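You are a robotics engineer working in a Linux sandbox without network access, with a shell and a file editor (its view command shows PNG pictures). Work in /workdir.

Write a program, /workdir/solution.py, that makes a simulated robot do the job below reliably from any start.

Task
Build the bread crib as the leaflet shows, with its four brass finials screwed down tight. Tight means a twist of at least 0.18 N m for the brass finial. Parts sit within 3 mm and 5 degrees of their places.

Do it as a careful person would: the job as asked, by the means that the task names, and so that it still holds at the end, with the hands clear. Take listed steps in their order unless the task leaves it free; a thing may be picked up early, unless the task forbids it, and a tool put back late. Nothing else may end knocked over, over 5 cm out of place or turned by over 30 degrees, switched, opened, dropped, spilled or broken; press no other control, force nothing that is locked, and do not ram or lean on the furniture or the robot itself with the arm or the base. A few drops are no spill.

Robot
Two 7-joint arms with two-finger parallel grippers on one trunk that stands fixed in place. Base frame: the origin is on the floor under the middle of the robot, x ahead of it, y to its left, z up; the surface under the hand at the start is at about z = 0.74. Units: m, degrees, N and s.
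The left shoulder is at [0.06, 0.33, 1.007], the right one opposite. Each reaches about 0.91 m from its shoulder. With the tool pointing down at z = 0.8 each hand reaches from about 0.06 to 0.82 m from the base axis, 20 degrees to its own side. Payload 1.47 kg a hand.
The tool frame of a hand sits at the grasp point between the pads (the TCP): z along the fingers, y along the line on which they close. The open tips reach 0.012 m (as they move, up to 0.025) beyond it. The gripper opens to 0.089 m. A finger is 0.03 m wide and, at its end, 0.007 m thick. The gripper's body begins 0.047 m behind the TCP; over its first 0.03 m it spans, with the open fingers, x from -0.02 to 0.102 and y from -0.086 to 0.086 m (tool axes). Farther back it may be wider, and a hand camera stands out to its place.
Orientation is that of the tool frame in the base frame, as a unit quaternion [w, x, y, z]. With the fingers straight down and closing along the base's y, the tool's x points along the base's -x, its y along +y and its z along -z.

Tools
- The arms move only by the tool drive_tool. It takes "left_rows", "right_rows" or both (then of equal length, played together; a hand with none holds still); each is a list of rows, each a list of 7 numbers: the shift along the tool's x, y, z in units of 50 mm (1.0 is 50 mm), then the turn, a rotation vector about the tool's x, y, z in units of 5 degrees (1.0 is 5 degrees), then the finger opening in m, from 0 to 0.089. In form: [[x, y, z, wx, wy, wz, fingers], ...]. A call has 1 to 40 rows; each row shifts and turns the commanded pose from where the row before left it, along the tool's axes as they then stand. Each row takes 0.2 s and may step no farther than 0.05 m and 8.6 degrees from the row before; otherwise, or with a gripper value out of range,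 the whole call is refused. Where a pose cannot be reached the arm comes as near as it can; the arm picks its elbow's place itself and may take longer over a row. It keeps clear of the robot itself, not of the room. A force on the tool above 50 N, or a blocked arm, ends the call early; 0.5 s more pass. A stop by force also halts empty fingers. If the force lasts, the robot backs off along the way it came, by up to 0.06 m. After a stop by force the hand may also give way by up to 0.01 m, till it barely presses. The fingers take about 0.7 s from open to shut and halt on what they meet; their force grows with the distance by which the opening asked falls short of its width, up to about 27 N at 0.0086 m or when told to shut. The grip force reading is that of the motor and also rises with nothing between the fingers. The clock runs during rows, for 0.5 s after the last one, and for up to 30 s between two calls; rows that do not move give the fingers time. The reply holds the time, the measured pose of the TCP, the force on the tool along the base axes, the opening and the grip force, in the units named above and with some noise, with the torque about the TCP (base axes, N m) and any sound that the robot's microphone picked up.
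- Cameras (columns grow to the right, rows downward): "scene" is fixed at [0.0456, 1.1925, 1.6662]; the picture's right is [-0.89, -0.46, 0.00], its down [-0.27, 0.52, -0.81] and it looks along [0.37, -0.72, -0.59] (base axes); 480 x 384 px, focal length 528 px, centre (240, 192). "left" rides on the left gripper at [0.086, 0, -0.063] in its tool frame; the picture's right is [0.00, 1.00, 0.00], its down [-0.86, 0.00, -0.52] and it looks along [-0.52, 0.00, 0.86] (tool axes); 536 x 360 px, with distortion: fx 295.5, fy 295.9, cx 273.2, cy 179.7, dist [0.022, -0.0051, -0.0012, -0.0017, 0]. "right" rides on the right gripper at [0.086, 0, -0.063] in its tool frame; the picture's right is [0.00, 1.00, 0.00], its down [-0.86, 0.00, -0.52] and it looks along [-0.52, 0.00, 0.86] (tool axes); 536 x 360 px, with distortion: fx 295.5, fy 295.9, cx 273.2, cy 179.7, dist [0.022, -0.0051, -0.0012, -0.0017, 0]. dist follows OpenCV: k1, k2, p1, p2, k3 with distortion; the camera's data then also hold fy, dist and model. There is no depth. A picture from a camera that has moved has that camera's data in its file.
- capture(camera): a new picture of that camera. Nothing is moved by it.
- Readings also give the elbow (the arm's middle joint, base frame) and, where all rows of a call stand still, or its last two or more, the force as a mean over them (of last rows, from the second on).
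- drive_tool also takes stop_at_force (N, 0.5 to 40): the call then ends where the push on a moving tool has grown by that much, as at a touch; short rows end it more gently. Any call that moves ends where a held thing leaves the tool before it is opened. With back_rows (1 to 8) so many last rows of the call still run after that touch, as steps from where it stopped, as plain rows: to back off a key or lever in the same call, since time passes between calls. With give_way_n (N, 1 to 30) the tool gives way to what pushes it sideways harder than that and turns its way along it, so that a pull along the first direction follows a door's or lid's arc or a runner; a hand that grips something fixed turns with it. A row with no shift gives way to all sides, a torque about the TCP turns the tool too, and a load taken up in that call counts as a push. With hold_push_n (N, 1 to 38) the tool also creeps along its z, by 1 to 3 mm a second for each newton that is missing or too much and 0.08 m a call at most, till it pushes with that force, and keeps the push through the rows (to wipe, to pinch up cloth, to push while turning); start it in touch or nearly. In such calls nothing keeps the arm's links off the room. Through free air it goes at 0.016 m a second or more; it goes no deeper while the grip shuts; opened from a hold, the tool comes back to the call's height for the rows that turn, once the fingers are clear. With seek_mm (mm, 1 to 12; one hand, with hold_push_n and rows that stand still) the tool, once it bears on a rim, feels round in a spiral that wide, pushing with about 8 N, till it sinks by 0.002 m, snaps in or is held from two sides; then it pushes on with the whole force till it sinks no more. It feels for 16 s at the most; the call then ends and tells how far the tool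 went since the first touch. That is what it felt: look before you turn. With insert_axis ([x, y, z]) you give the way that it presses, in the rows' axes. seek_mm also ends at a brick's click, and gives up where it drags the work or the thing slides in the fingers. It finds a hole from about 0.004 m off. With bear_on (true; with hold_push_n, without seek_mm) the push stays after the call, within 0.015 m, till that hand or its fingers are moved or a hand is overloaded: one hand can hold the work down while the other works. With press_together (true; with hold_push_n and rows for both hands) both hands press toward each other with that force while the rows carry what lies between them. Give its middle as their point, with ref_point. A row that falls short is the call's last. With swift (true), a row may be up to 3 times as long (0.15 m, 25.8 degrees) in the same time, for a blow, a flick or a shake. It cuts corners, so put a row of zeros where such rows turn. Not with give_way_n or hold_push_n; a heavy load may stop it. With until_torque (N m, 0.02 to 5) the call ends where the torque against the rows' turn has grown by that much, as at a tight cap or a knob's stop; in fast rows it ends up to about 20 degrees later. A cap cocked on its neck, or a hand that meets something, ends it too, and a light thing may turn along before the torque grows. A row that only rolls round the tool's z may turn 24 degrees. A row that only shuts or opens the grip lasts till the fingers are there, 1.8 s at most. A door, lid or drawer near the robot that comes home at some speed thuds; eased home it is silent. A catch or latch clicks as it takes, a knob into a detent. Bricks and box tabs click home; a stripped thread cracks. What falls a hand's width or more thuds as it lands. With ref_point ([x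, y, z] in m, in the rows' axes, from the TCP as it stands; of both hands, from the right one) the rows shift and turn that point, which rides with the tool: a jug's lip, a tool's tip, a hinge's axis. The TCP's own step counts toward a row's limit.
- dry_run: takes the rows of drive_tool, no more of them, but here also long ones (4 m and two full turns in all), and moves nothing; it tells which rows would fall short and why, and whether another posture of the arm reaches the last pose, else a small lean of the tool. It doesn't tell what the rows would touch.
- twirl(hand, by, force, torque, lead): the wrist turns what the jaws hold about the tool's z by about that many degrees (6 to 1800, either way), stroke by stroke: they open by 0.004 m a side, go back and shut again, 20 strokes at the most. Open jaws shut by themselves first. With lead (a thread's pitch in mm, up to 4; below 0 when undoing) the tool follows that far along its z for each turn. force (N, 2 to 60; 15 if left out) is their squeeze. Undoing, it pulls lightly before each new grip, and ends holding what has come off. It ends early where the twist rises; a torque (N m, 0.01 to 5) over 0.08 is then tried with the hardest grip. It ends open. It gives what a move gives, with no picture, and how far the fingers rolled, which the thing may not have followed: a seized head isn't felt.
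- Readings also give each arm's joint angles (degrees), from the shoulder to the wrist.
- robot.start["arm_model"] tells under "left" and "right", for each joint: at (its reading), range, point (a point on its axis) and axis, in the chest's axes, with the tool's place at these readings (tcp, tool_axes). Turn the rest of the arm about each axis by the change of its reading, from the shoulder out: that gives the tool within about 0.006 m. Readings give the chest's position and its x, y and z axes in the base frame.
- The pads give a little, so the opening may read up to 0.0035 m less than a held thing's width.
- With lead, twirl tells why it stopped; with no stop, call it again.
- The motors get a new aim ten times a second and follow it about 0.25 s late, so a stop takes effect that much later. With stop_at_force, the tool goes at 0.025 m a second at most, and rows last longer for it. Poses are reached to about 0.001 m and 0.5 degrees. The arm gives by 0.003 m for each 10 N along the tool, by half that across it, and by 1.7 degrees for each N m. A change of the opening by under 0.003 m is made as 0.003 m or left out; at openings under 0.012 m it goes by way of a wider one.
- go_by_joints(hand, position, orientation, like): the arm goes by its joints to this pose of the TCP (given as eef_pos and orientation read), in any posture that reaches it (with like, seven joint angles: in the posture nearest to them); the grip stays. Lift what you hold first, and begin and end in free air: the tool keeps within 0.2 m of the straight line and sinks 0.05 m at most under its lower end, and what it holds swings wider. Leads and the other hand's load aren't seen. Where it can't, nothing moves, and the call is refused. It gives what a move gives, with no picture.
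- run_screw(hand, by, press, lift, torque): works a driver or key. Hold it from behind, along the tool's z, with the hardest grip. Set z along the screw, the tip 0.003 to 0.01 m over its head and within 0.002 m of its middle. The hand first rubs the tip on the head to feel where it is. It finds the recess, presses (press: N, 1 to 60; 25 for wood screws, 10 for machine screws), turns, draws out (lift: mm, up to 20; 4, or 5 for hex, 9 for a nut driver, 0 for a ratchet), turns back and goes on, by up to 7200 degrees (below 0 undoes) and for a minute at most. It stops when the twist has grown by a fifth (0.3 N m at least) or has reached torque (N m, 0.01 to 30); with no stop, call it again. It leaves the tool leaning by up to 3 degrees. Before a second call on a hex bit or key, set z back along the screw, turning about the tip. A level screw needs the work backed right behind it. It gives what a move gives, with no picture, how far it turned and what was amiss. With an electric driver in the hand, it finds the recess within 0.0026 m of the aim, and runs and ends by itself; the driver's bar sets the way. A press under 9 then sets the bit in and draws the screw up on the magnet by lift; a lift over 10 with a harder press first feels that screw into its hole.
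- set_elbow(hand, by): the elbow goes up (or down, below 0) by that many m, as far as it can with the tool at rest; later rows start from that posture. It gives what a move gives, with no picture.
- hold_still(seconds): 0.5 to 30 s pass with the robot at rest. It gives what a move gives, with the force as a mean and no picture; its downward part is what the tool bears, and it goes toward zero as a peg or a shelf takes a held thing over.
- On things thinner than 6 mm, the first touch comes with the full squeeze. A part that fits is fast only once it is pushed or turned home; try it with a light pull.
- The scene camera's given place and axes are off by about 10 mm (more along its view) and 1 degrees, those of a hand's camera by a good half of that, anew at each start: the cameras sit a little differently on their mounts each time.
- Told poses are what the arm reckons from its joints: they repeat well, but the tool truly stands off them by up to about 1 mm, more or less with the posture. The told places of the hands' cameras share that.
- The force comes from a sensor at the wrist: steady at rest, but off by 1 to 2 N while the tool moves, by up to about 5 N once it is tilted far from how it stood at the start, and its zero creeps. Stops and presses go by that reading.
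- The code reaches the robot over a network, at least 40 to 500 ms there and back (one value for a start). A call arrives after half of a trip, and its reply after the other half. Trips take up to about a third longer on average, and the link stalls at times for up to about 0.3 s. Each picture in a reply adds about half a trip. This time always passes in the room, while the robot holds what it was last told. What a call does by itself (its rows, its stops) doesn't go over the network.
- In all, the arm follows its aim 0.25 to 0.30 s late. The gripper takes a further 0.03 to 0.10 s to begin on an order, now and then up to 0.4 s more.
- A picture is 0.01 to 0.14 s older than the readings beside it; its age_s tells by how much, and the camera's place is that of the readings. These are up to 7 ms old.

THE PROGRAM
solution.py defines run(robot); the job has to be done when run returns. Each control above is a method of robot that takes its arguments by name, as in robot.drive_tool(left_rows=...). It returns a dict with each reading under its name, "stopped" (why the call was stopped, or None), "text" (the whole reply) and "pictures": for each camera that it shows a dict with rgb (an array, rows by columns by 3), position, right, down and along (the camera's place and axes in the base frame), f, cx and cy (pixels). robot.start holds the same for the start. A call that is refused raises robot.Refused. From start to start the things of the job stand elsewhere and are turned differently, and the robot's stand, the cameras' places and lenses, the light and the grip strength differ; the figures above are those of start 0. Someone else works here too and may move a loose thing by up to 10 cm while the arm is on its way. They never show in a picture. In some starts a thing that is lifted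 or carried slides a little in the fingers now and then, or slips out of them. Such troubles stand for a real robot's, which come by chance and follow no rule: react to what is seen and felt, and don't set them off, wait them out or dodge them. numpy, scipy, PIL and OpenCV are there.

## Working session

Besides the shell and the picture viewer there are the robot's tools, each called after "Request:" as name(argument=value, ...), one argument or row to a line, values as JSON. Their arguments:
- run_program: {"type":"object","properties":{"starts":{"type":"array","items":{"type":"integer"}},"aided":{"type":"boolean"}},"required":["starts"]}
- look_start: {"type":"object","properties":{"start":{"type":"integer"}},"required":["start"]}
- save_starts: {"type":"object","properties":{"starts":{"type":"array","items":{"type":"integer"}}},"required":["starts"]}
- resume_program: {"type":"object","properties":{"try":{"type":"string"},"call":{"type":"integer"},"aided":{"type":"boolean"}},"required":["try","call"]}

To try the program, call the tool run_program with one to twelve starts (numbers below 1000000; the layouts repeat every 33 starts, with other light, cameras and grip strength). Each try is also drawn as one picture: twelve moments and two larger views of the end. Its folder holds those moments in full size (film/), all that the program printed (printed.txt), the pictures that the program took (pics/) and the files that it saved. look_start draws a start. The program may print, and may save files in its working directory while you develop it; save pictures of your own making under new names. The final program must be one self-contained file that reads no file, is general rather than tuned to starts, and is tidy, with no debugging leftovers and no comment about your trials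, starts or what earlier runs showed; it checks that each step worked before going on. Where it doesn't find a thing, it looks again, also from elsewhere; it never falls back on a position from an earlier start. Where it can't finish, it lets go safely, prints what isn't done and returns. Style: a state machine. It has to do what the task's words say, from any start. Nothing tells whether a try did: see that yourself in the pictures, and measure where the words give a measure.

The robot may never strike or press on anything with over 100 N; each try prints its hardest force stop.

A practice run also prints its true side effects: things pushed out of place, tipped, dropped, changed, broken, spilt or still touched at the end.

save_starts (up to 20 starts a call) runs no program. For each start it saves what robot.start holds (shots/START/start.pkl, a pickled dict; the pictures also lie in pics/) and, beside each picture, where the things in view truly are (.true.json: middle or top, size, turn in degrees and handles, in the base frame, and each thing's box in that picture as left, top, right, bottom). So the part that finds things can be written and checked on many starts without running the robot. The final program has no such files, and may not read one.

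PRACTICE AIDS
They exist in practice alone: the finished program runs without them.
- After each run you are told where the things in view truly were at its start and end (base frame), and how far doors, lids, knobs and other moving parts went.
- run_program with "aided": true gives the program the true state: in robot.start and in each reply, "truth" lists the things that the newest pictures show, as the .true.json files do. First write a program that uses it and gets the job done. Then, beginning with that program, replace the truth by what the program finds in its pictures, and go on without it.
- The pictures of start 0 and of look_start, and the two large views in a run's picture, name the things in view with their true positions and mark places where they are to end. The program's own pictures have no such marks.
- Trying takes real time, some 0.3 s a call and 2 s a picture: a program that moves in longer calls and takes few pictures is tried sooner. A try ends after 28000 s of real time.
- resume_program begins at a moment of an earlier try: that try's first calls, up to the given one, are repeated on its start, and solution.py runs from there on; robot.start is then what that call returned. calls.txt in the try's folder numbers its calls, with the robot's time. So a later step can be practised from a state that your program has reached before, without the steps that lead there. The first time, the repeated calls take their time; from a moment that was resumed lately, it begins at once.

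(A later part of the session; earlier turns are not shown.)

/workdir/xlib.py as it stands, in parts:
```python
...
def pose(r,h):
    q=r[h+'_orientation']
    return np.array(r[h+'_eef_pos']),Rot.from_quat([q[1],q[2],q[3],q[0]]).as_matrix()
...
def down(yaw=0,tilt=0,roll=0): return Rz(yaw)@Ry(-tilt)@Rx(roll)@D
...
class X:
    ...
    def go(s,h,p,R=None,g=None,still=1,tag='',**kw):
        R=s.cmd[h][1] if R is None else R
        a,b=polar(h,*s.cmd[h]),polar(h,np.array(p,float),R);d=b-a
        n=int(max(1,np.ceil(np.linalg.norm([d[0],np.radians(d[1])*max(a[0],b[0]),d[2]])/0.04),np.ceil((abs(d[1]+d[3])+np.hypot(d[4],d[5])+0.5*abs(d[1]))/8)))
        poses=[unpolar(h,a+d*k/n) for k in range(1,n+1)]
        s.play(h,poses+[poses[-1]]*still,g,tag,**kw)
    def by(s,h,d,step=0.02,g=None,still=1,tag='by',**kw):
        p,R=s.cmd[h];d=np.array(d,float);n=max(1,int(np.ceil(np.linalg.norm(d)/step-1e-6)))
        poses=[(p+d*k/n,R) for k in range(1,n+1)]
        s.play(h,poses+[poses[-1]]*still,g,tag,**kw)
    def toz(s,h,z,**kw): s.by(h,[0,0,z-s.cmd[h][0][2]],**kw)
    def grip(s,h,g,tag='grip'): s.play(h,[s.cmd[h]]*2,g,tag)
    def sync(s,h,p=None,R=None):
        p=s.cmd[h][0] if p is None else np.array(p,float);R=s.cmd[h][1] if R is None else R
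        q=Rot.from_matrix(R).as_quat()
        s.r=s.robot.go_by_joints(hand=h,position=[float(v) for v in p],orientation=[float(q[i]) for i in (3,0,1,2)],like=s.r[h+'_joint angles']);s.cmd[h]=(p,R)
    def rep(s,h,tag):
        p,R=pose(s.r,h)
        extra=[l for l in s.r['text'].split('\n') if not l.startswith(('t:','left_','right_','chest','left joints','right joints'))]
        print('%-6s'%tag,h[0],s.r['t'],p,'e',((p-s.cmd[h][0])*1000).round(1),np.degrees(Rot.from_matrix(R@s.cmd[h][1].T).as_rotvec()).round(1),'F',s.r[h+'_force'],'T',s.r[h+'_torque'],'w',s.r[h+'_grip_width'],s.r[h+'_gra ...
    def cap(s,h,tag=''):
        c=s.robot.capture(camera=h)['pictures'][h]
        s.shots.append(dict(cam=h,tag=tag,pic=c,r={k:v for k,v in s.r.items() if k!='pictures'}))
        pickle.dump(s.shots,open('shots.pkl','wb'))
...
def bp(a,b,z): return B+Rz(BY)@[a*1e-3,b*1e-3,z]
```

View /workdir/view/a.png

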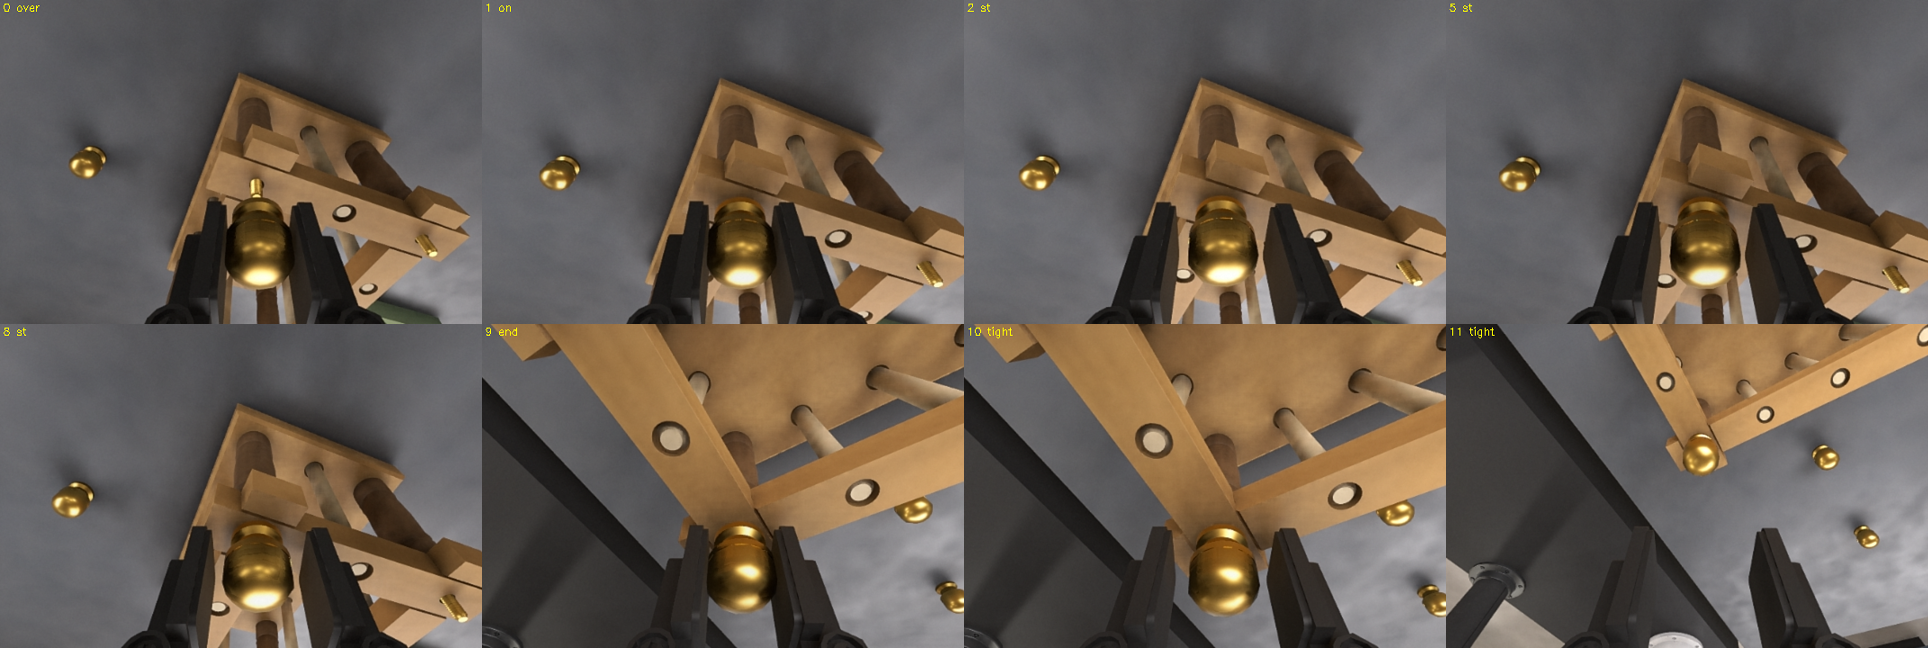

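Request:
resume_program(
  try="runs/011_start0",
  call=374,
)

```text
start 0: the program ran to its end; ended at 687 s after 31 calls; force stops 0; side effects: none; picture: runs/012_start0/film.png
truly, at the start (base frame, m): crib base middle [0.442, 0.164, 0.807], turned -179.0 degrees; ash spindle middle [0.564, 0.499, 0.804], turned -90.0 degrees; ash spindle middle [0.564, 0.453, 0.804], turned -90.0 degrees; ash spindle middle [0.564, 0.407, 0.804], turned -90.0 degrees; ash spindle middle [0.564, 0.361, 0.804], turned -90.0 degrees; ash spindle middle [0.616, 0.499, 0.804], turned -90.0 degrees; ash spindle middle [0.616, 0.453, 0.804], turned -90.0 degrees; ash spindle middle [0.616, 0.407, 0.804], turned -90.0 degrees; ash spindle middle [0.616, 0.361, 0.804], turned -90.0 degrees; turned post middle [0.587, -0.206, 0.782], turned -158.0 degrees; turned post middle [0.632, -0.002, 0.782], turned 61.0 degrees; turned post middle [0.549, -0.358, 0.782], turned -52.0 degrees; turned post middle [0.622, 0.143, 0.782], turned 107.0 degrees; long rail middle [0.753, 0.54, 0.748], turned 109.0 degrees; short rail middle [0.783, 0.153, 0.748], turned 86.0 degrees; long rail middle [0.709, 0.187, 0.748], turned -85.0 degrees
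truly, at the end (base frame, m): crib base middle [0.443, 0.164, 0.807], turned -179.0 degrees; ash spindle middle [0.496, 0.113, 0.804], turned -90.0 degrees; ash spindle middle [0.444, 0.112, 0.804], turned -89.0 degrees; ash spindle middle [0.392, 0.112, 0.804], turned -90.0 degrees; ash spindle middle [0.339, 0.163, 0.804], turned -90.0 degrees; ash spindle middle [0.495, 0.217, 0.804], turned -90.0 degrees; ash spindle middle [0.443, 0.216, 0.804], turned -90.0 degrees; ash spindle middle [0.391, 0.215, 0.804], turned -90.0 degrees; ash spindle middle [0.547, 0.166, 0.804], turned -89.0 degrees; turned post middle [0.339, 0.215, 0.806], turned -158.0 degrees; turned post middle [0.34, 0.111, 0.806], turned 60.0 degrees; turned post middle [0.547, 0.113, 0.806], turned -53.0 degrees; turned post middle [0.547, 0.217, 0.806], turned 107.0 degrees; long rail middle [0.444, 0.112, 0.856], turned -180.0 degrees; short rail middle [0.548, 0.165, 0.856], turned 91.0 degrees; long rail middle [0.443, 0.216, 0.856], turned 1.0 degrees
 -0.2, -0.2] [0.04, 0.02, 0.0] -119.7 0.0 2.4 None 
650.4 [0.3391, 0.1094, 0.8996] [0.3, 0.2, -0.5] [-0.02, 0.06, 0.0] -116.6 0.0 1.8 None 
651.8 [0.3395, 0.1093, 0.8997] [-0.1, 0.3, -0.4] [-0.03, 0.01, 0.0] -113.9 0.0 1.0 None 
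653.1 [0.3395, 0.1093, 0.8999] [0.1, -0.2, -0.3] [0.04, 0.02, 0.0] -110.8 0.0 0.7 None 
654.4 [0.3394, 0.1094, 0.8999] [-0.1, 0.1, -0.4] [-0.01, -0.01, 0.0] -107.7 0.0 0.8 None 
655.8 [0.3394, 0.1094, 0.8999] [0.2, 0.0, -0.5] [0.02, 0.04, 0.0] -104.9 0.0 0.9 None 
657.1 [0.3395, 0.1094, 0.8996] [0.0, 0.3, -0.3] [-0.03, 0.01, 0.0] -101.9 0.0 0.8 None 
658.5 [0.3393, 0.1095, 0.8998] [0.6, 0.3, -0.3] [-0.04, 0.09, 0.01] -98.9 0.0 0.8 None 
660.0 [0.3392, 0.1096, 0.8999] [0.1, -0.1, -0.4] [0.02, 0.02, 0.0] -95.5 0.0 0.8 None 
661.3 [0.339, 0.1097, 0.8999] [0.0, -0.3, -0.5] [0.05, 0.01, 0.0] -92.7 0.0 0.7 None 
662.7 [0.3393, 0.1093, 0.8996] [0.3, 0.2, -0.5] [-0.02, 0.06, 0.01] -89.9 0.0 4.6 None 
664.0 [0.3393, 0.1093, 0.8998] [0.1, 0.1, -0.3] [-0.01, 0.02, 0.0] -86.9 0.0 0.9 None 
665.3 [0.3392, 0.1094, 0.8997] [0.3, 0.3, -0.3] [-0.04, 0.05, 0.0] -83.8 0.0 0.8 None 
666.7 [0.3391, 0.1094, 0.8997] [0.2, 0.2, -0.4] [-0.02, 0.04, 0.0] -80.5 0.0 0.8 None 
668.0 [0.3395, 0.1093, 0.8999] [0.0, 0.2, 0.0] [-0.02, 0.0, 0.01] -77.6 0.0 1.3 None 
669.3 [0.3395, 0.1093, 0.9] [0.2, 0.3, -0.2] [-0.04, 0.03, 0.0] -74.8 0.0 0.8 None 
670.7 [0.3394, 0.1094, 0.8996] [0.3, 0.0, -0.4] [0.01, 0.05, 0.0] -71.7 0.0 3.5 None 
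672.0 [0.3394, 0.1095, 0.8997] [0.4, -0.1, -0.4] [0.03, 0.07, 0.0] -68.6 0.0 0.7 None 
673.4 [0.3392, 0.1095, 0.8997] [0.3, -0.2, 0.0] [0.03, 0.05, 0.0] -65.8 0.0 1.5 None 
674.7 [0.3392, 0.1096, 0.8999] [-0.1, -0.1, -0.3] [0.03, -0.01, 0.0] -62.7 0.0 0.9 None 
676.0 [0.3392, 0.1096, 0.8999] [0.3, -0.1, -0.5] [0.02, 0.05, 0.0] -59.7 0.0 0.7 None 
677.4 [0.3392, 0.1094, 0.8999] [0.3, 0.2, -0.5] [-0.02, 0.05, 0.01] -56.8 0.0 0.8 None 
678.8 [0.3393, 0.1094, 0.8995] [0.1, 0.1, -0.3] [-0.01, 0.02, -0.01] -53.5 0.0 4.4 None 
680.1 [0.3394, 0.1094, 0.8996] [0.3, 0.1, -0.6] [-0.01, 0.05, 0.0] -50.7 0.0 7.1 None 
681.4 [0.3394, 0.1094, 0.8997] [0.2, -0.4, -0.2] [0.06, 0.05, 0.0] -47.9 0.0 0.7 None 
682.8 [0.3393, 0.1095, 0.8997] [0.2, 0.4, -0.5] [-0.05, 0.04, 0.01] -44.8 0.0 0.7 None 
684.1 [0.3392, 0.1096, 0.8997] [0.3, 0.1, -0.3] [-0.01, 0.05, 0.01] -41.8 0.0 1.3 None 
685.5 [0.3394, 0.1095, 0.8998] [-0.1, 0.1, -0.3] [-0.01, -0.01, 0.0] -38.8 0.0 0.7 None 
686.8 [0.3392, 0.1096, 0.8998] [0.1, -0.2, -0.3] [0.04, 0.03, 0.0] -35.7 0.0 0.7 None
```

View /workdir/runs/012_start0/film.png

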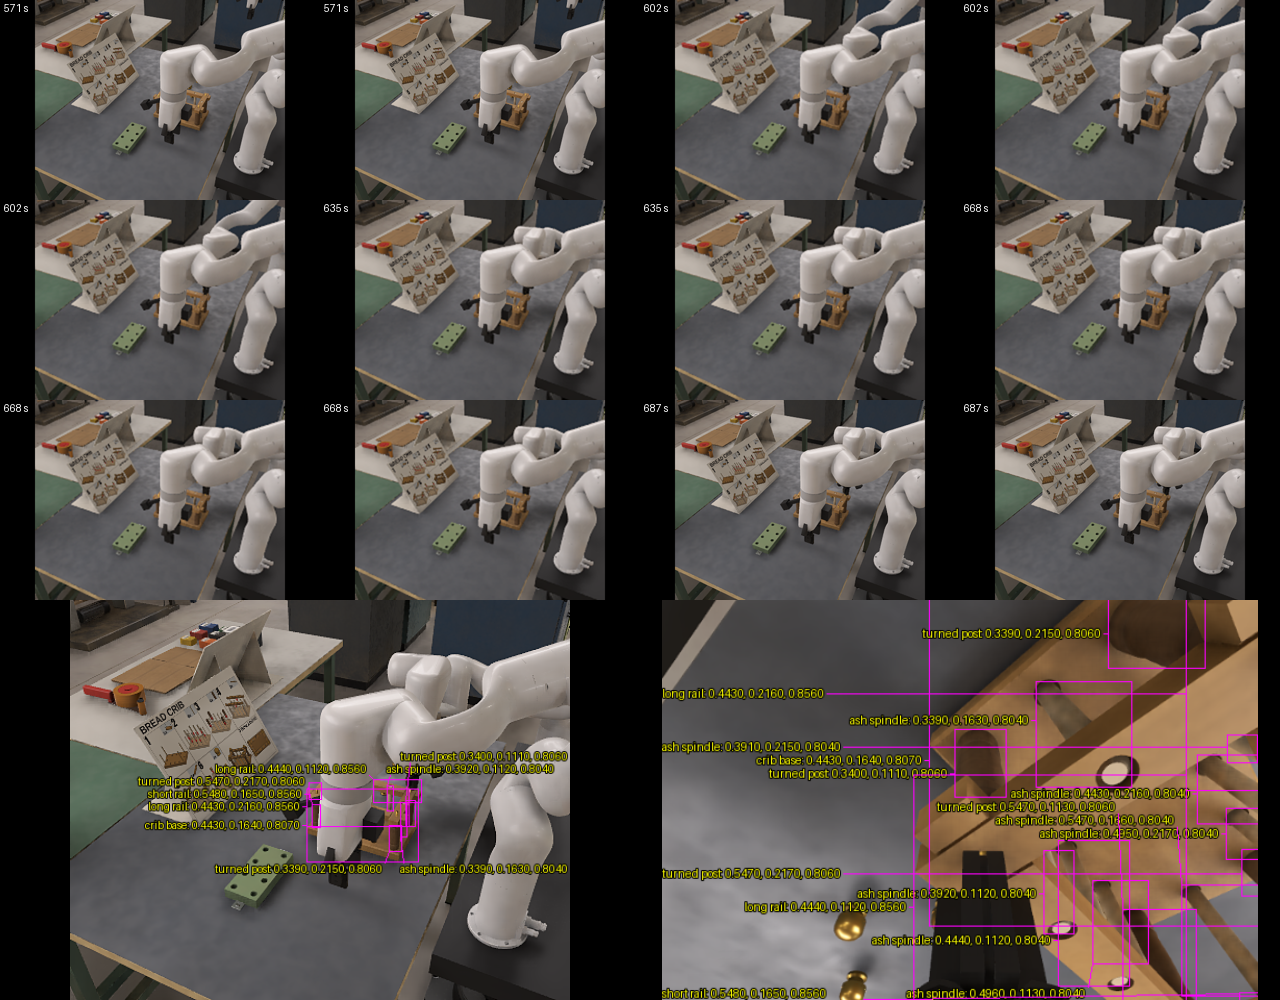

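```bash
cd /workdir && cat > e.py <<'E'
def run(robot):
    x=X(robot);h='right'
    def fin(s,r,tw):
        x.go(h,[*s,1.0],down(-90),g=0.045,tag='');x.toz(h,0.82,tag='');x.sync(h);x.toz(h,0.772,tag='');x.grip(h,0,tag='');x.toz(h,1.0,tag='')
        p=bp(*r,1.0);az=np.degrees(np.arctan2(p[1]+0.33,p[0]-0.06))
        x.go(h,p,down(az+180+tw),tag='');x.toz(h,0.92,tag='');x.sync(h);x.cap(h,'over')
        x.by(h,[0,0,-0.025],step=0.001,stop_at_force=4);x.cap(h,'on');print(x.r['right_joint angles'])
    def roll(a,dz,g,step=24,still=0,**kw):
        n=int(np.ceil(abs(a)/step));t=time.time()
        x.r=robot.drive_tool(right_rows=[[0,0,dz/0.05/n,0,0,a/5/n,g] for k in range(n)]+[[0,0,0,0,0,0,g]]*still,**kw);x.g[h]=g
        print(x.r['t'],x.r['right_eef_pos'],x.r['right_force'],x.r['right_torque'],x.r['right_joint angles'][6],x.r['right_grip_width'],round(time.time()-t,1),x.r['stopped'],[k for k in x.r if not k.startswith(('left','right','chest','stopped','text','t','pictures'))])
    def tw(by,**kw):
        t=time.time();x.r=robot.twirl(hand=h,by=by,**kw);x.rep(h,'twirl');print(round(time.time()-t),x.r['right_joint angles']);x.cmd[h]=pose(x.r,h);x.g[h]=0.04
    fin((0.494,-0.088),(-104,-52),0)
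    tw(1800,lead=1.0,force=15,torque=0.1)
    if not x.r['stopped']: tw(720,lead=1.0,force=15,torque=0.1)
    x.cap(h,'end');x.sync(h,R=down(57+180+100))
    x.grip(h,0)
    for k in range(25): roll(4,0,0,still=2)
    x.cap(h,'end');x.cmd[h]=pose(x.r,h);x.grip(h,0.04);x.toz(h,1.0)
    fin((0.474,-0.171),(104,-52),0)
    tw(1800,lead=1.0,force=5,torque=0.25)
    if not x.r['stopped']: tw(720,lead=1.0,force=5,torque=0.25)
    x.cap(h,'end');x.sync(h,R=down(42+180+100))
    x.grip(h,0)
    for k in range(12): roll(2,0,0,still=2)
    x.cap(h,'end');x.cmd[h]=pose(x.r,h);x.grip(h,0.04);x.toz(h,1.0)
E
cat xlib.py e.py > solution.py
```

```text
(no output)
```

Request:
resume_program(
  try="runs/010_start0",
  call=326,
)

```text
start 0: the program ran to its end; ended at 914 s after 77 calls; force stops 1, the hardest at 50 N; side effects: none; picture: runs/013_start0/film.png
truly, at the start (base frame, m): crib base middle [0.442, 0.164, 0.807], turned -179.0 degrees; ash spindle middle [0.564, 0.499, 0.804], turned -90.0 degrees; ash spindle middle [0.564, 0.453, 0.804], turned -90.0 degrees; ash spindle middle [0.564, 0.407, 0.804], turned -90.0 degrees; ash spindle middle [0.564, 0.361, 0.804], turned -90.0 degrees; ash spindle middle [0.616, 0.499, 0.804], turned -90.0 degrees; ash spindle middle [0.616, 0.453, 0.804], turned -90.0 degrees; ash spindle middle [0.616, 0.407, 0.804], turned -90.0 degrees; ash spindle middle [0.616, 0.361, 0.804], turned -90.0 degrees; turned post middle [0.587, -0.206, 0.782], turned -158.0 degrees; turned post middle [0.632, -0.002, 0.782], turned 61.0 degrees; turned post middle [0.549, -0.358, 0.782], turned -52.0 degrees; turned post middle [0.622, 0.143, 0.782], turned 107.0 degrees; long rail middle [0.753, 0.54, 0.748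], turned 109.0 degrees; short rail middle [0.783, 0.153, 0.748], turned 86.0 degrees; long rail middle [0.709, 0.187, 0.748], turned -85.0 degrees
truly, at the end (base frame, m): crib base middle [0.451, 0.181, 0.807], turned -169.0 degrees; ash spindle middle [0.513, 0.14, 0.804], turned -79.0 degrees; ash spindle middle [0.461, 0.13, 0.804], turned -79.0 degrees; ash spindle middle [0.41, 0.12, 0.804], turned -80.0 degrees; ash spindle middle [0.553, 0.201, 0.804], turned -79.0 degrees; turned post middle [0.34, 0.212, 0.806], turned -147.0 degrees; turned post middle [0.563, 0.15, 0.806], turned -42.0 degrees; turned post middle [0.544, 0.252, 0.806], turned 117.0 degrees; long rail middle [0.462, 0.131, 0.856], turned -169.0 degrees; short rail middle [0.554, 0.201, 0.856], turned 101.0 degrees; long rail middle [0.442, 0.232, 0.856], turned 11.0 degrees; short rail middle [0.35, 0.162, 0.856], turned 101.0 degrees; brass finial middle [0.451, -0.015, 0.754], turned -169.0 degrees; brass finial middle [0.359, 0.11, 0.88], turned 113.0 degrees; brass finial middle [0.563, 0.15, 0.88], turned -61.0 degrees; leaflet middle [0.928, 0.134, 0.873], turned -90.0 degrees
s so far: 1, the hardest at 50 N', "stopped in row 13 (right hand): the force on the tool changed by as much as was asked; the commanded pose now lies on the row's line, as far along as the tool got"]
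[33.0, 42.2, 14.9, 67.2, -10.5, 71.9, 5.1]
twirl  r 838.8 [0.5474 0.1128 0.9093] e [0.3 0.4 0.7] [   0.     0.9 -160.7] F [0.0, -0.3, -0.4] T [0.04, 0.01, 0.0] w 0.0388 0.1 ['stops so far: 1, the hardest at 50 N', 'fingers rolled: 1060.0', 'strokes: 7']
162 [51.1, 41.8, -14.4, 67.9, 10.6, 71.2, 155.3]
twirl  r 886.4 [0.5467 0.112  0.9076] e [-0.7 -0.8 -1.7] [-0.1 -0.2 -0.5] F [-0.3, -0.4, -0.5] T [0.05, -0.04, 0.0] w 0.0388 0.1 ['stops so far: 1, the hardest at 50 N', 'fingers rolled: 720.0', 'strokes: 5']
122 [51.5, 41.5, -14.8, 68.7, 10.6, 70.6, 155.8]
grip   r 893.6 [0.547  0.112  0.9075] e [ 0.3  0.  -0.1] [ 0.1 -0.  -0. ] F [0.2, -0.1, -0.5] T [0.02, 0.05, 0.01] w 0.0 21.5 ['stops so far: 1, the hardest at 50 N']
895.0 [0.5469, 0.1121, 0.9076] [0.2, -0.4, -0.6] [0.06, 0.04, 0.01] -72.3 0.0 0.8 None ['stops so far']
896.3 [0.5469, 0.1121, 0.9075] [0.3, -0.1, -0.7] [0.02, 0.05, 0.01] -70.3 0.0 0.7 None ['stops so far']
897.6 [0.5468, 0.1122, 0.9075] [0.0, -0.3, -0.7] [0.05, 0.01, 0.01] -68.5 0.0 0.7 None ['stops so far']
899.0 [0.5468, 0.1122, 0.9075] [-0.1, -0.2, -0.3] [0.03, -0.01, 0.01] -66.6 0.0 0.8 None ['stops so far']
900.3 [0.5467, 0.1122, 0.9075] [0.0, -0.2, -0.5] [0.03, 0.0, 0.0] -64.4 0.0 0.7 None ['stops so far']
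901.7 [0.5469, 0.1121, 0.9073] [0.4, 0.1, -0.3] [-0.02, 0.07, 0.0] -62.6 0.0 0.7 None ['stops so far']
903.0 [0.547, 0.1119, 0.9072] [0.4, -0.1, -0.6] [0.01, 0.06, 0.0] -60.6 0.0 0.7 None ['stops so far']
904.4 [0.5469, 0.112, 0.9072] [0.5, 0.2, -0.9] [-0.03, 0.07, 0.0] -58.7 0.0 0.7 None ['stops so far']
905.7 [0.5469, 0.112, 0.9072] [0.5, 0.0, -0.4] [-0.01, 0.09, 0.0] -56.7 0.0 0.8 None ['stops so far']
907.0 [0.5468, 0.1119, 0.9075] [0.0, -0.4, -0.7] [0.05, 0.0, 0.0] -55.0 0.0 0.7 None ['stops so far']
908.4 [0.5467, 0.1119, 0.9073] [0.2, -0.2, -0.5] [0.02, 0.04, 0.0] -52.8 0.0 0.7 None ['stops so far']
909.7 [0.5467, 0.1119, 0.9073] [-0.1, -0.1, -0.4] [0.01, -0.01, 0.0] -51.0 0.0 0.7 None ['stops so far']
grip   r 911.6 [0.5465 0.1116 0.907 ] e [-0.2 -0.3 -0.3] [-0.1  0.1  0. ] F [-0.6, -1.7, -0.7] T [0.0, 0.06, -0.01] w 0.0396 0.1 ['stops so far: 1, the hardest at 50 N']
by     r 913.5 [0.5463 0.1127 0.9998] e [-0.4  0.8 -0.2] [0. 0. 0.] F [0.1, -0.3, -0.5] T [0.06, 0.02, 0.0] w 0.0399 0.2 ['stops so far: 1, the hardest at 50 N']
```

```bash
cd /workdir; cut -c1-330 runs/013_start0/printed.txt
```

```text
by     r 595.7 [0.3392 0.1103 0.907 ] e [-0.2 -0.5 12. ] [0.2 0.1 0. ] F [0.4, 0.1, -1.1] T [-0.03, 0.09, 0.0] w 0.0257 26.8 ["stopped in row 16 (right hand): the force on the tool changed by as much as was asked; the commanded pose now lies on the row's line, as far along as the tool got"]
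[55.5, 13.1, 2.2, 110.8, -0.4, 56.0, 0.3]
twirl  r 657.3 [0.3397 0.11   0.9047] e [ 0.5 -0.3 -2.3] [  -0.2    1.  -160.6] F [0.4, 0.2, 0.0] T [-0.02, 0.07, 0.01] w 0.0388 0.0 ['fingers rolled: 1060.0', 'strokes: 7']
157 [52.8, 13.1, 5.0, 111.3, -1.0, 55.2, 161.1]
twirl  r 714.8 [0.3392 0.1093 0.903 ] e [-0.5 -0.7 -1.7] [  1.1  -1.7 179.7] F [-0.1, 0.1, -0.2] T [-0.01, 0.01, 0.0] w 0.0393 0.1 ['fingers rolled: 720.0', 'strokes: 6']
155 [31.3, 14.8, 27.9, 111.4, -7.4, 55.5, -14.2]
grip   r 717.9 [0.3396 0.1063 0.8905] e [  0.4  -3.  -12.5] [ -3.   -1.7 -55.7] F [4.5, 3.8, 3.2] T [-0.02, -0.19, -0.02] w 0.0257 27.0 ['stops so far: 1, the hardest at 50 N']
719.2 [0.3392, 0.1063, 0.8904] [3.8, 1.7, 3.9] [0.05, -0.13, 0.02] -26.7 0.0252 9.2 None ['stops so far']
720.6 [0.3391, 0.1064, 0.8904] [3.8, 2.2, 3.9] [0.01, -0.07, 0.02] -22.8 0.0252 10.2 None ['stops so far']
721.9 [0.3388, 0.1064, 0.8904] [3.8, 1.8, 4.6] [0.07, 0.12, 0.01] -19.0 0.0252 10.6 None ['stops so far']
723.3 [0.3385, 0.1062, 0.8903] [4.2, 1.5, 4.2] [0.04, 0.13, 0.02] -15.8 0.0252 10.2 None ['stops so far']
724.6 [0.3382, 0.1063, 0.8904] [3.7, 1.4, 4.7] [0.11, 0.18, 0.04] -11.8 0.0252 10.2 None ['stops so far']
725.9 [0.338, 0.1063, 0.8904] [2.5, 0.0, 5.4] [0.11, 0.27, 0.07] -8.3 0.0252 9.3 None ['stops so far']
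727.3 [0.3377, 0.1064, 0.8903] [2.3, 1.9, 4.6] [0.05, 0.23, 0.03] -4.5 0.0252 10.1 None ['stops so far']
728.6 [0.3374, 0.1065, 0.8903] [2.0, 1.6, 5.3] [0.13, 0.18, 0.04] -0.8 0.0252 10.3 None ['stops so far']
729.9 [0.3373, 0.1065, 0.8906] [0.7, -1.0, 5.6] [0.25, 0.28, 0.03] 3.2 0.0257 8.6 None ['stops so far']
731.3 [0.3371, 0.1066, 0.8906] [0.2, 0.2, 6.1] [0.11, 0.24, 0.08] 6.7 0.0252 8.9 None ['stops so far']
732.6 [0.3364, 0.1066, 0.8905] [-0.1, 1.3, 4.9] [0.26, 0.26, 0.06] 10.5 0.0257 8.9 None ['stops so far']
734.0 [0.3362, 0.1067, 0.8906] [0.9, 1.2, 4.9] [0.17, 0.27, 0.05] 14.5 0.0257 8.9 None ['stops so far']
735.3 [0.3359, 0.1069, 0.8906] [0.0, 1.5, 5.0] [0.19, 0.17, 0.07] 18.0 0.0257 9.6 None ['stops so far']
736.6 [0.3357, 0.1071, 0.8907] [0.2, 0.9, 5.0] [0.32, 0.28, 0.06] 22.1 0.0257 10.2 None ['stops so far']
738.0 [0.3355, 0.1073, 0.8907] [-1.0, 1.4, 5.0] [0.16, 0.19, 0.04] 26.0 0.0257 14.9 None ['stops so far']
739.3 [0.3353, 0.1075, 0.8907] [-1.9, 1.3, 5.4] [0.38, 0.25, 0.07] 29.7 0.0257 14.2 None ['stops so far']
740.7 [0.3352, 0.1077, 0.8905] [-2.0, 1.4, 5.2] [0.37, 0.25, 0.06] 33.5 0.0257 11.3 None ['stops so far']
742.0 [0.335, 0.1079, 0.8905] [-1.4, 1.0, 5.2] [0.39, 0.24, 0.06] 37.4 0.0257 11.0 None ['stops so far']
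743.4 [0.3348, 0.1082, 0.8905] [-1.8, 3.5, 4.8] [0.3, 0.23, 0.06] 41.1 0.0257 11.4 None ['stops so far']
744.7 [0.3348, 0.1086, 0.8907] [-2.0, 3.6, 4.7] [0.36, 0.21, 0.06] 45.2 0.0257 11.0 None ['stops so far']
746.1 [0.3347, 0.1088, 0.8907] [-1.7, 3.6, 4.4] [0.33, 0.11, 0.06] 49.1 0.0257 10.1 None ['stops so far']
747.4 [0.3346, 0.1091, 0.8906] [-1.6, 4.6, 4.4] [0.32, 0.05, 0.07] 52.9 0.0257 12.0 None ['stops so far']
748.7 [0.3346, 0.109, 0.8906] [-0.6, 6.2, 3.3] [0.26, 0.04, 0.07] 56.6 0.0257 10.9 None ['stops so far']
750.1 [0.3346, 0.1094, 0.8907] [-1.7, 5.2, 4.0] [0.35, 0.07, 0.06] 60.5 0.0257 10.9 None ['stops so far']
751.4 [0.3346, 0.1097, 0.8906] [-1.5, 5.5, 3.4] [0.3, 0.07, 0.05] 64.7 0.0257 10.2 None ['stops so far']
grip   r 753.5 [0.3346 0.1096 0.8905] e [ 0.  -0.1 -0.1] [0.1 0.1 0.1] F [0.1, 0.1, -0.2] T [-0.02, 0.03, 0.0] w 0.0399 0.0 ['stops so far: 1, the hardest at 50 N']
by     r 755.6 [0.3371 0.1059 0.9971] e [ 2.5 -3.8 -2.9] [-0.5  0.2 -0.5] F [0.2, 0.1, -0.4] T [-0.02, 0.04, 0.01] w 0.0399 0.1 ['stops so far: 1, the hardest at 50 N']
by     r 778.6 [0.5471 0.1124 0.9086] e [-0.2 -1.  13.6] [0. 0. 0.] F [0.9, -0.8, -3.6] T [-0.04, 0.05, 0.0] w 0.0257 26.5 ['stops so far: 1, the hardest at 50 N', "stopped in row 13 (right hand): the force on the tool changed by as much as was asked; the commanded pose now lies on the row's line, as far along as the tool got"]
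[33.0, 42.2, 14.9, 67.2, -10.5, 71.9, 5.1]
twirl  r 838.8 [0.5474 0.1128 0.9093] e [0.3 0.4 0.7] [   0.     0.9 -160.7] F [0.0, -0.3, -0.4] T [0.04, 0.01, 0.0] w 0.0388 0.1 ['stops so far: 1, the hardest at 50 N', 'fingers rolled: 1060.0', 'strokes: 7']
162 [51.1, 41.8, -14.4, 67.9, 10.6, 71.2, 155.3]
twirl  r 886.4 [0.5467 0.112  0.9076] e [-0.7 -0.8 -1.7] [-0.1 -0.2 -0.5] F [-0.3, -0.4, -0.5] T [0.05, -0.04, 0.0] w 0.0388 0.1 ['stops so far: 1, the hardest at 50 N', 'fingers rolled: 720.0', 'strokes: 5']
122 [51.5, 41.5, -14.8, 68.7, 10.6, 70.6, 155.8]
grip   r 893.6 [0.547  0.112  0.9075] e [ 0.3  0.  -0.1] [ 0.1 -0.  -0. ] F [0.2, -0.1, -0.5] T [0.02, 0.05, 0.01] w 0.0 21.5 ['stops so far: 1, the hardest at 50 N']
895.0 [0.5469, 0.1121, 0.9076] [0.2, -0.4, -0.6] [0.06, 0.04, 0.01] -72.3 0.0 0.8 None ['stops so far']
896.3 [0.5469, 0.1121, 0.9075] [0.3, -0.1, -0.7] [0.02, 0.05, 0.01] -70.3 0.0 0.7 None ['stops so far']
897.6 [0.5468, 0.1122, 0.9075] [0.0, -0.3, -0.7] [0.05, 0.01, 0.01] -68.5 0.0 0.7 None ['stops so far']
899.0 [0.5468, 0.1122, 0.9075] [-0.1, -0.2, -0.3] [0.03, -0.01, 0.01] -66.6 0.0 0.8 None ['stops so far']
900.3 [0.5467, 0.1122, 0.9075] [0.0, -0.2, -0.5] [0.03, 0.0, 0.0] -64.4 0.0 0.7 None ['stops so far']
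901.7 [0.5469, 0.1121, 0.9073] [0.4, 0.1, -0.3] [-0.02, 0.07, 0.0] -62.6 0.0 0.7 None ['stops so far']
903.0 [0.547, 0.1119, 0.9072] [0.4, -0.1, -0.6] [0.01, 0.06, 0.0] -60.6 0.0 0.7 None ['stops so far']
904.4 [0.5469, 0.112, 0.9072] [0.5, 0.2, -0.9] [-0.03, 0.07, 0.0] -58.7 0.0 0.7 None ['stops so far']
905.7 [0.5469, 0.112, 0.9072] [0.5, 0.0, -0.4] [-0.01, 0.09, 0.0] -56.7 0.0 0.8 None ['stops so far']
907.0 [0.5468, 0.1119, 0.9075] [0.0, -0.4, -0.7] [0.05, 0.0, 0.0] -55.0 0.0 0.7 None ['stops so far']
908.4 [0.5467, 0.1119, 0.9073] [0.2, -0.2, -0.5] [0.02, 0.04, 0.0] -52.8 0.0 0.7 None ['stops so far']
909.7 [0.5467, 0.1119, 0.9073] [-0.1, -0.1, -0.4] [0.01, -0.01, 0.0] -51.0 0.0 0.7 None ['stops so far']
grip   r 911.6 [0.5465 0.1116 0.907 ] e [-0.2 -0.3 -0.3] [-0.1  0.1  0. ] F [-0.6, -1.7, -0.7] T [0.0, 0.06, -0.01] w 0.0396 0.1 ['stops so far: 1, the hardest at 50 N']
by     r 913.5 [0.5463 0.1127 0.9998] e [-0.4  0.8 -0.2] [0. 0. 0.] F [0.1, -0.3, -0.5] T [0.06, 0.02, 0.0] w 0.0399 0.2 ['stops so far: 1, the hardest at 50 N']
```

```bash
cd /workdir && cat > e.py <<'E'
def run(robot):
    x=X(robot);h='right'
    def fin(s,r,tw):
        x.go(h,[*s,1.0],down(-90),g=0.045,tag='');x.toz(h,0.82,tag='');x.sync(h);x.toz(h,0.772,tag='');x.grip(h,0,tag='');x.toz(h,1.0,tag='')
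        p=bp(*r,1.0);az=np.degrees(np.arctan2(p[1]+0.33,p[0]-0.06))
        x.go(h,p,down(az+180+tw),tag='');x.toz(h,0.92,tag='');x.sync(h);x.cap(h,'over')
        for k in range(4):
            x.by(h,[0,0,-0.02],step=0.001,stop_at_force=5)
            if x.r['right_eef_pos'][2]<0.9045: break
    def rows(a,dz,g,step=24,still=0):
        n=max(1,int(np.ceil(abs(a)/step)))
        return [[0,0,dz/0.05/n,0,0,a/5/n,g] for k in range(n)]+[[0,0,0,0,0,0,g]]*still
    def do(R,**kw):
        t=time.time();x.r=robot.drive_tool(right_rows=R,**kw)
        print(x.r['t'],x.r['right_eef_pos'],x.r['right_force'],x.r['right_torque'],x.r['right_joint angles'][6],x.r['right_grip_width'],x.r['right_grasp_force'],round(time.time()-t,1),x.r['stopped'],[k for k in x.r if not k.startswith(('left','right','chest','stopped','text','t','pictures'))])
    def back(a): do(rows(0,0,0.034)+rows(-a,0,0.034)+rows(0,a/360e3,0.034)+rows(0,0,0))
    fin((0.494,-0.088),(-104,-52),144)
    j0=x.r['right_joint angles'][6]
    for k in range(5):
        do(rows(288,0,0));back(288)
    for k in range(6):
        do(rows(288,0,0),until_torque=0.08)
        s=x.r['stopped'];back(x.r['right_joint angles'][6]-j0 if s else 288)
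        if s: break
    for j in range(2):
        for k in range(18):
            do(rows(16,0,0,step=8,still=2))
        back(288)
    x.cmd[h]=pose(x.r,h);x.grip(h,0.04);x.toz(h,1.0);x.cap(h,'end')
E
cat xlib.py e.py > solution.py
```

```text
(no output)
```

Request:
resume_program(
  try="runs/010_start0",
  call=326,
)

```text
start 0: the program ran to its end; ended at 730 s after 71 calls; force stops 0; side effects: none; picture: runs/014_start0/film.png
truly, at the start (base frame, m): crib base middle [0.442, 0.164, 0.807], turned -179.0 degrees; ash spindle middle [0.564, 0.499, 0.804], turned -90.0 degrees; ash spindle middle [0.564, 0.453, 0.804], turned -90.0 degrees; ash spindle middle [0.564, 0.407, 0.804], turned -90.0 degrees; ash spindle middle [0.564, 0.361, 0.804], turned -90.0 degrees; ash spindle middle [0.616, 0.499, 0.804], turned -90.0 degrees; ash spindle middle [0.616, 0.453, 0.804], turned -90.0 degrees; ash spindle middle [0.616, 0.407, 0.804], turned -90.0 degrees; ash spindle middle [0.616, 0.361, 0.804], turned -90.0 degrees; turned post middle [0.587, -0.206, 0.782], turned -158.0 degrees; turned post middle [0.632, -0.002, 0.782], turned 61.0 degrees; turned post middle [0.549, -0.358, 0.782], turned -52.0 degrees; turned post middle [0.622, 0.143, 0.782], turned 107.0 degrees; long rail middle [0.753, 0.54, 0.748], turned 109.0 degrees; short rail middle [0.783, 0.153, 0.748], turned 86.0 degrees; long rail middle [0.709, 0.187, 0.748], turned -85.0 degrees
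truly, at the end (base frame, m): crib base middle [0.442, 0.163, 0.807], turned -179.0 degrees; ash spindle middle [0.442, 0.111, 0.804], turned -89.0 degrees; ash spindle middle [0.39, 0.11, 0.804], turned -90.0 degrees; ash spindle middle [0.338, 0.162, 0.804], turned -90.0 degrees; ash spindle middle [0.493, 0.216, 0.804], turned -90.0 degrees; ash spindle middle [0.441, 0.215, 0.804], turned -89.0 degrees; ash spindle middle [0.389, 0.214, 0.804], turned -90.0 degrees; ash spindle middle [0.546, 0.165, 0.804], turned -89.0 degrees; turned post middle [0.337, 0.214, 0.806], turned -157.0 degrees; turned post middle [0.338, 0.11, 0.806], turned 60.0 degrees; turned post middle [0.545, 0.216, 0.806], turned 107.0 degrees; long rail middle [0.443, 0.111, 0.856], turned -179.0 degrees; short rail middle [0.546, 0.164, 0.856], turned 91.0 degrees; long rail middle [0.441, 0.215, 0.856], turned 1.0 degrees; short rail middle [0.338, 0.162, 0.856], turned 91.0 degrees; brass finial middle [0.451, -0.015, 0.754], turned -169.0 degrees
94.0 0.0257 27.1 5.7 None []
686.8 [0.3387, 0.1093, 0.8979] [2.8, 3.2, -0.3] [0.04, -0.05, 0.07] 109.9 0.0257 26.9 5.7 None []
688.3 [0.3386, 0.1089, 0.8979] [3.0, 0.8, -0.4] [0.03, -0.07, 0.1] 125.7 0.0257 27.1 5.7 None []
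689.9 [0.3384, 0.1087, 0.8978] [2.6, 0.0, -0.4] [0.0, -0.04, 0.04] 141.2 0.026 27.0 6.2 None []
694.3 [0.3377, 0.1092, 0.8976] [-0.6, 0.8, -0.6] [-0.04, -0.02, 0.09] -139.8 0.026 26.9 6.5 None []
695.8 [0.3376, 0.1094, 0.8976] [0.2, 0.4, -0.2] [-0.01, 0.06, 0.1] -124.6 0.0257 27.3 6.3 None []
697.4 [0.3378, 0.1096, 0.8975] [0.1, 0.5, -0.4] [-0.01, 0.07, 0.08] -108.8 0.0257 27.2 6.2 None []
698.9 [0.3383, 0.1096, 0.8975] [1.6, 2.8, -0.4] [0.16, -0.01, 0.03] -92.8 0.0257 26.8 6.4 None []
700.4 [0.338, 0.11, 0.8975] [-0.2, 2.5, -0.5] [0.02, 0.03, 0.11] -77.0 0.026 27.5 5.9 None []
702.0 [0.3384, 0.1095, 0.8974] [1.9, 0.2, 0.4] [0.0, 0.02, 0.17] -62.4 0.0257 27.4 6.3 None []
703.5 [0.3382, 0.11, 0.8974] [2.1, 1.7, -0.6] [0.05, 0.02, 0.09] -46.3 0.0257 27.1 6.3 None []
705.0 [0.3384, 0.1093, 0.8973] [0.8, 0.6, -0.6] [-0.02, -0.07, 0.1] -30.5 0.026 26.5 6.3 None []
706.6 [0.3382, 0.1091, 0.8972] [0.2, 0.7, -0.7] [-0.04, 0.0, 0.17] -15.1 0.0257 26.6 6.7 None []
708.1 [0.3382, 0.1092, 0.8971] [-0.2, 0.1, -0.5] [0.02, 0.08, 0.04] 0.5 0.0257 27.0 7.1 None []
709.6 [0.338, 0.1092, 0.897] [-0.1, 0.1, -0.2] [-0.02, 0.0, -0.06] 16.3 0.0257 26.6 6.7 None []
711.2 [0.3378, 0.1093, 0.897] [0.2, 0.6, 0.3] [-0.03, 0.01, 0.17] 32.1 0.026 27.1 6.2 None []
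712.7 [0.3379, 0.1096, 0.8968] [-0.3, 0.5, -0.4] [-0.08, 0.01, 0.2] 47.8 0.0257 26.4 6.4 None []
714.3 [0.3376, 0.1098, 0.8968] [-0.4, 2.3, -0.6] [0.03, 0.02, 0.1] 63.7 0.0257 26.7 6.4 None []
715.8 [0.338, 0.1099, 0.8968] [-0.2, 0.1, -0.2] [0.1, -0.04, 0.11] 78.4 0.026 26.5 6.4 None []
717.4 [0.3378, 0.1101, 0.8967] [-0.3, 1.4, -0.3] [0.02, 0.08, 0.13] 94.3 0.0257 26.8 6.3 None []
718.9 [0.3385, 0.1092, 0.8969] [1.6, -0.4, 0.4] [0.07, -0.02, 0.08] 110.2 0.0257 26.9 6.3 None []
720.5 [0.3386, 0.1091, 0.8968] [2.3, 1.4, -0.3] [-0.08, 0.14, 0.01] 125.9 0.0257 26.6 6.3 None []
722.0 [0.3385, 0.1093, 0.897] [0.4, 0.6, -0.2] [0.0, -0.05, 0.15] 141.1 0.0257 26.7 6.0 None []
726.4 [0.3377, 0.1095, 0.8967] [0.0, 0.0, 0.0] [0.03, 0.1, 0.0] -140.1 0.026 27.0 6.3 None []
grip   r 727.8 [0.3377 0.1095 0.8967] e [0. 0. 0.] [-0.  -0.  -0.6] F [0.3, 0.2, -0.2] T [-0.03, 0.06, 0.01] w 0.0399 0.1 
by     r 729.9 [0.3376 0.1095 0.9994] e [-0.1  0.  -0.6] [-0.  -0.  -0.6] F [0.1, 0.0, -0.9] T [0.0, 0.04, 0.01] w 0.0399 0.1
```

```bash
cd /workdir; cut -c1-200 runs/014_start0/printed.txt | head -40
```

```text
by     r 597.6 [0.3393 0.1108 0.9049] e [-0.1  0.   4.9] [ 0.2  0.2 -0.1] F [0.6, 0.0, -0.6] T [-0.02, 0.1, -0.01] w 0.0257 27.3 ["stopped in row 17 (right hand): the force on the tool changed by as m
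by     r 599.2 [0.3393 0.1108 0.9049] e [ 0.  0. 20.] [0. 0. 0.] F [0.6, 0.2, -0.2] T [-0.03, 0.1, 0.01] w 0.0257 26.5 ["stopped in row 4 (right hand): the force on the tool changed by as much as was 
by     r 600.9 [0.3393 0.1108 0.9048] e [ 0.   0.  19.9] [0. 0. 0.] F [0.6, 0.1, -0.2] T [-0.01, 0.1, 0.01] w 0.0257 26.9 ["stopped in row 4 (right hand): the force on the tool changed by as much as w
by     r 602.5 [0.3393 0.1108 0.9048] e [ 0.  0. 20.] [0. 0. 0.] F [0.6, 0.2, 0.0] T [-0.02, 0.09, 0.01] w 0.0257 27.2 ["stopped in row 4 (right hand): the force on the tool changed by as much as was 
605.6 [0.3389, 0.1109, 0.9038] [-2.9, 0.2, -3.4] [-0.07, 0.08, 0.02] 139.0 0.0257 26.6 18.0 None []
610.0 [0.3397, 0.1106, 0.9037] [0.5, -1.5, 0.0] [-0.03, 0.01, 0.01] -142.2 0.0257 26.6 7.2 None []
613.2 [0.3387, 0.1112, 0.9028] [-1.5, 2.0, -0.1] [0.08, -0.03, 0.03] 139.2 0.0257 26.5 18.1 None []
617.6 [0.3392, 0.1107, 0.9037] [0.7, -1.7, 0.6] [-0.04, 0.0, 0.02] -142.5 0.0257 27.2 7.8 None []
620.7 [0.3386, 0.1111, 0.9027] [-2.5, 0.1, -0.1] [0.07, 0.03, -0.01] 138.8 0.0257 26.6 15.5 None []
625.2 [0.3394, 0.1107, 0.9022] [0.0, -0.1, -0.1] [-0.01, 0.04, 0.03] -142.8 0.026 26.6 7.1 None []
628.3 [0.3388, 0.1109, 0.9013] [-2.1, 1.1, -0.2] [-0.03, 0.04, 0.01] 139.0 0.026 26.5 16.7 None []
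632.9 [0.3394, 0.1104, 0.9014] [0.8, -1.4, -0.4] [0.05, 0.09, 0.01] -142.8 0.026 27.1 7.4 None []
636.0 [0.3388, 0.1108, 0.9001] [-2.3, -1.4, -0.1] [0.0, -0.02, 0.03] 138.6 0.026 26.7 17.4 None []
640.5 [0.3395, 0.1109, 0.9011] [1.0, -1.1, -0.1] [-0.05, 0.07, 0.03] -142.7 0.0257 27.2 7.6 None []
644.4 [0.3384, 0.1116, 0.9003] [-2.2, 0.4, -0.6] [-0.03, 0.05, 0.01] 139.0 0.0257 27.2 20.8 None []
648.9 [0.3391, 0.1107, 0.8998] [-0.1, 0.5, -0.4] [0.0, 0.07, 0.03] -142.7 0.0257 26.6 7.7 None []
652.4 [0.3387, 0.1106, 0.8992] [-2.7, -1.0, -0.4] [-0.01, 0.0, 0.01] 138.8 0.0257 27.4 19.0 None []
656.8 [0.3402, 0.1103, 0.8988] [0.3, -0.8, 0.0] [-0.01, 0.04, 0.04] -142.9 0.0257 27.1 7.3 None []
659.0 [0.3389, 0.1109, 0.8984] [2.1, 3.3, 0.0] [0.04, 0.01, -0.07] -2.9 0.0257 26.8 11.2 stopped in row 8 (right hand): the torque grew by the amount asked; the commanded pose is now the measured one 
662.2 [0.3379, 0.1099, 0.8982] [1.8, 2.2, -0.2] [0.06, 0.07, 0.03] -140.4 0.026 27.0 6.5 None []
663.7 [0.3377, 0.1101, 0.8981] [-0.6, 3.0, -0.5] [0.0, 0.07, 0.12] -124.6 0.0257 27.0 6.3 None []
665.2 [0.337, 0.1106, 0.898] [-0.7, 3.1, -0.3] [0.01, 0.02, 0.19] -109.0 0.0257 26.7 6.2 None []
666.8 [0.3388, 0.11, 0.8981] [1.5, 2.6, -0.2] [0.01, 0.01, 0.09] -93.2 0.0257 26.6 6.4 None []
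668.3 [0.3389, 0.1098, 0.898] [1.9, 3.3, -0.3] [0.15, -0.07, 0.08] -77.2 0.026 26.8 6.3 None []
669.9 [0.3384, 0.1103, 0.8981] [2.8, 4.4, -0.1] [0.08, -0.11, 0.21] -61.8 0.0257 26.7 6.4 None []
671.4 [0.3385, 0.1096, 0.898] [3.2, 2.2, -0.3] [0.04, -0.03, 0.17] -45.8 0.0257 26.3 6.6 None []
672.9 [0.3384, 0.1099, 0.8979] [1.1, 0.7, -0.7] [0.06, 0.02, 0.11] -30.7 0.026 26.7 6.4 None []
674.5 [0.3381, 0.1097, 0.8979] [1.1, 1.5, -0.2] [-0.02, -0.08, 0.12] -15.3 0.0257 26.9 6.5 None []
676.0 [0.3378, 0.1093, 0.8975] [0.0, 0.5, -0.2] [0.02, 0.09, 0.05] 0.9 0.0257 26.6 6.7 None []
677.6 [0.3375, 0.1094, 0.8975] [-0.2, 0.5, -0.6] [0.06, 0.12, 0.06] 16.7 0.0257 26.6 6.7 None []
679.1 [0.3373, 0.1096, 0.8974] [-0.1, 0.5, -0.4] [-0.01, 0.03, 0.02] 32.1 0.026 26.7 6.6 None []
680.7 [0.3375, 0.1097, 0.8977] [-0.5, 3.4, -0.6] [0.07, -0.02, 0.18] 47.8 0.0257 27.6 5.8 None []
682.2 [0.3381, 0.1102, 0.8977] [-0.9, 3.2, -0.1] [0.06, 0.03, 0.09] 63.5 0.0257 26.8 5.9 None []
683.7 [0.3381, 0.1103, 0.8978] [-0.5, 3.3, -0.3] [0.05, 0.05, 0.15] 79.4 0.026 26.8 5.8 None []
685.3 [0.3388, 0.1096, 0.8978] [1.4, 2.7, -0.1] [0.04, 0.0, 0.13] 94.0 0.0257 27.1 5.7 None []
686.8 [0.3387, 0.1093, 0.8979] [2.8, 3.2, -0.3] [0.04, -0.05, 0.07] 109.9 0.0257 26.9 5.7 None []
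688.3 [0.3386, 0.1089, 0.8979] [3.0, 0.8, -0.4] [0.03, -0.07, 0.1] 125.7 0.0257 27.1 5.7 None []
689.9 [0.3384, 0.1087, 0.8978] [2.6, 0.0, -0.4] [0.0, -0.04, 0.04] 141.2 0.026 27.0 6.2 None []
694.3 [0.3377, 0.1092, 0.8976] [-0.6, 0.8, -0.6] [-0.04, -0.02, 0.09] -139.8 0.026 26.9 6.5 None []
695.8 [0.3376, 0.1094, 0.8976] [0.2, 0.4, -0.2] [-0.01, 0.06, 0.1] -124.6 0.0257 27.3 6.3 None []
```

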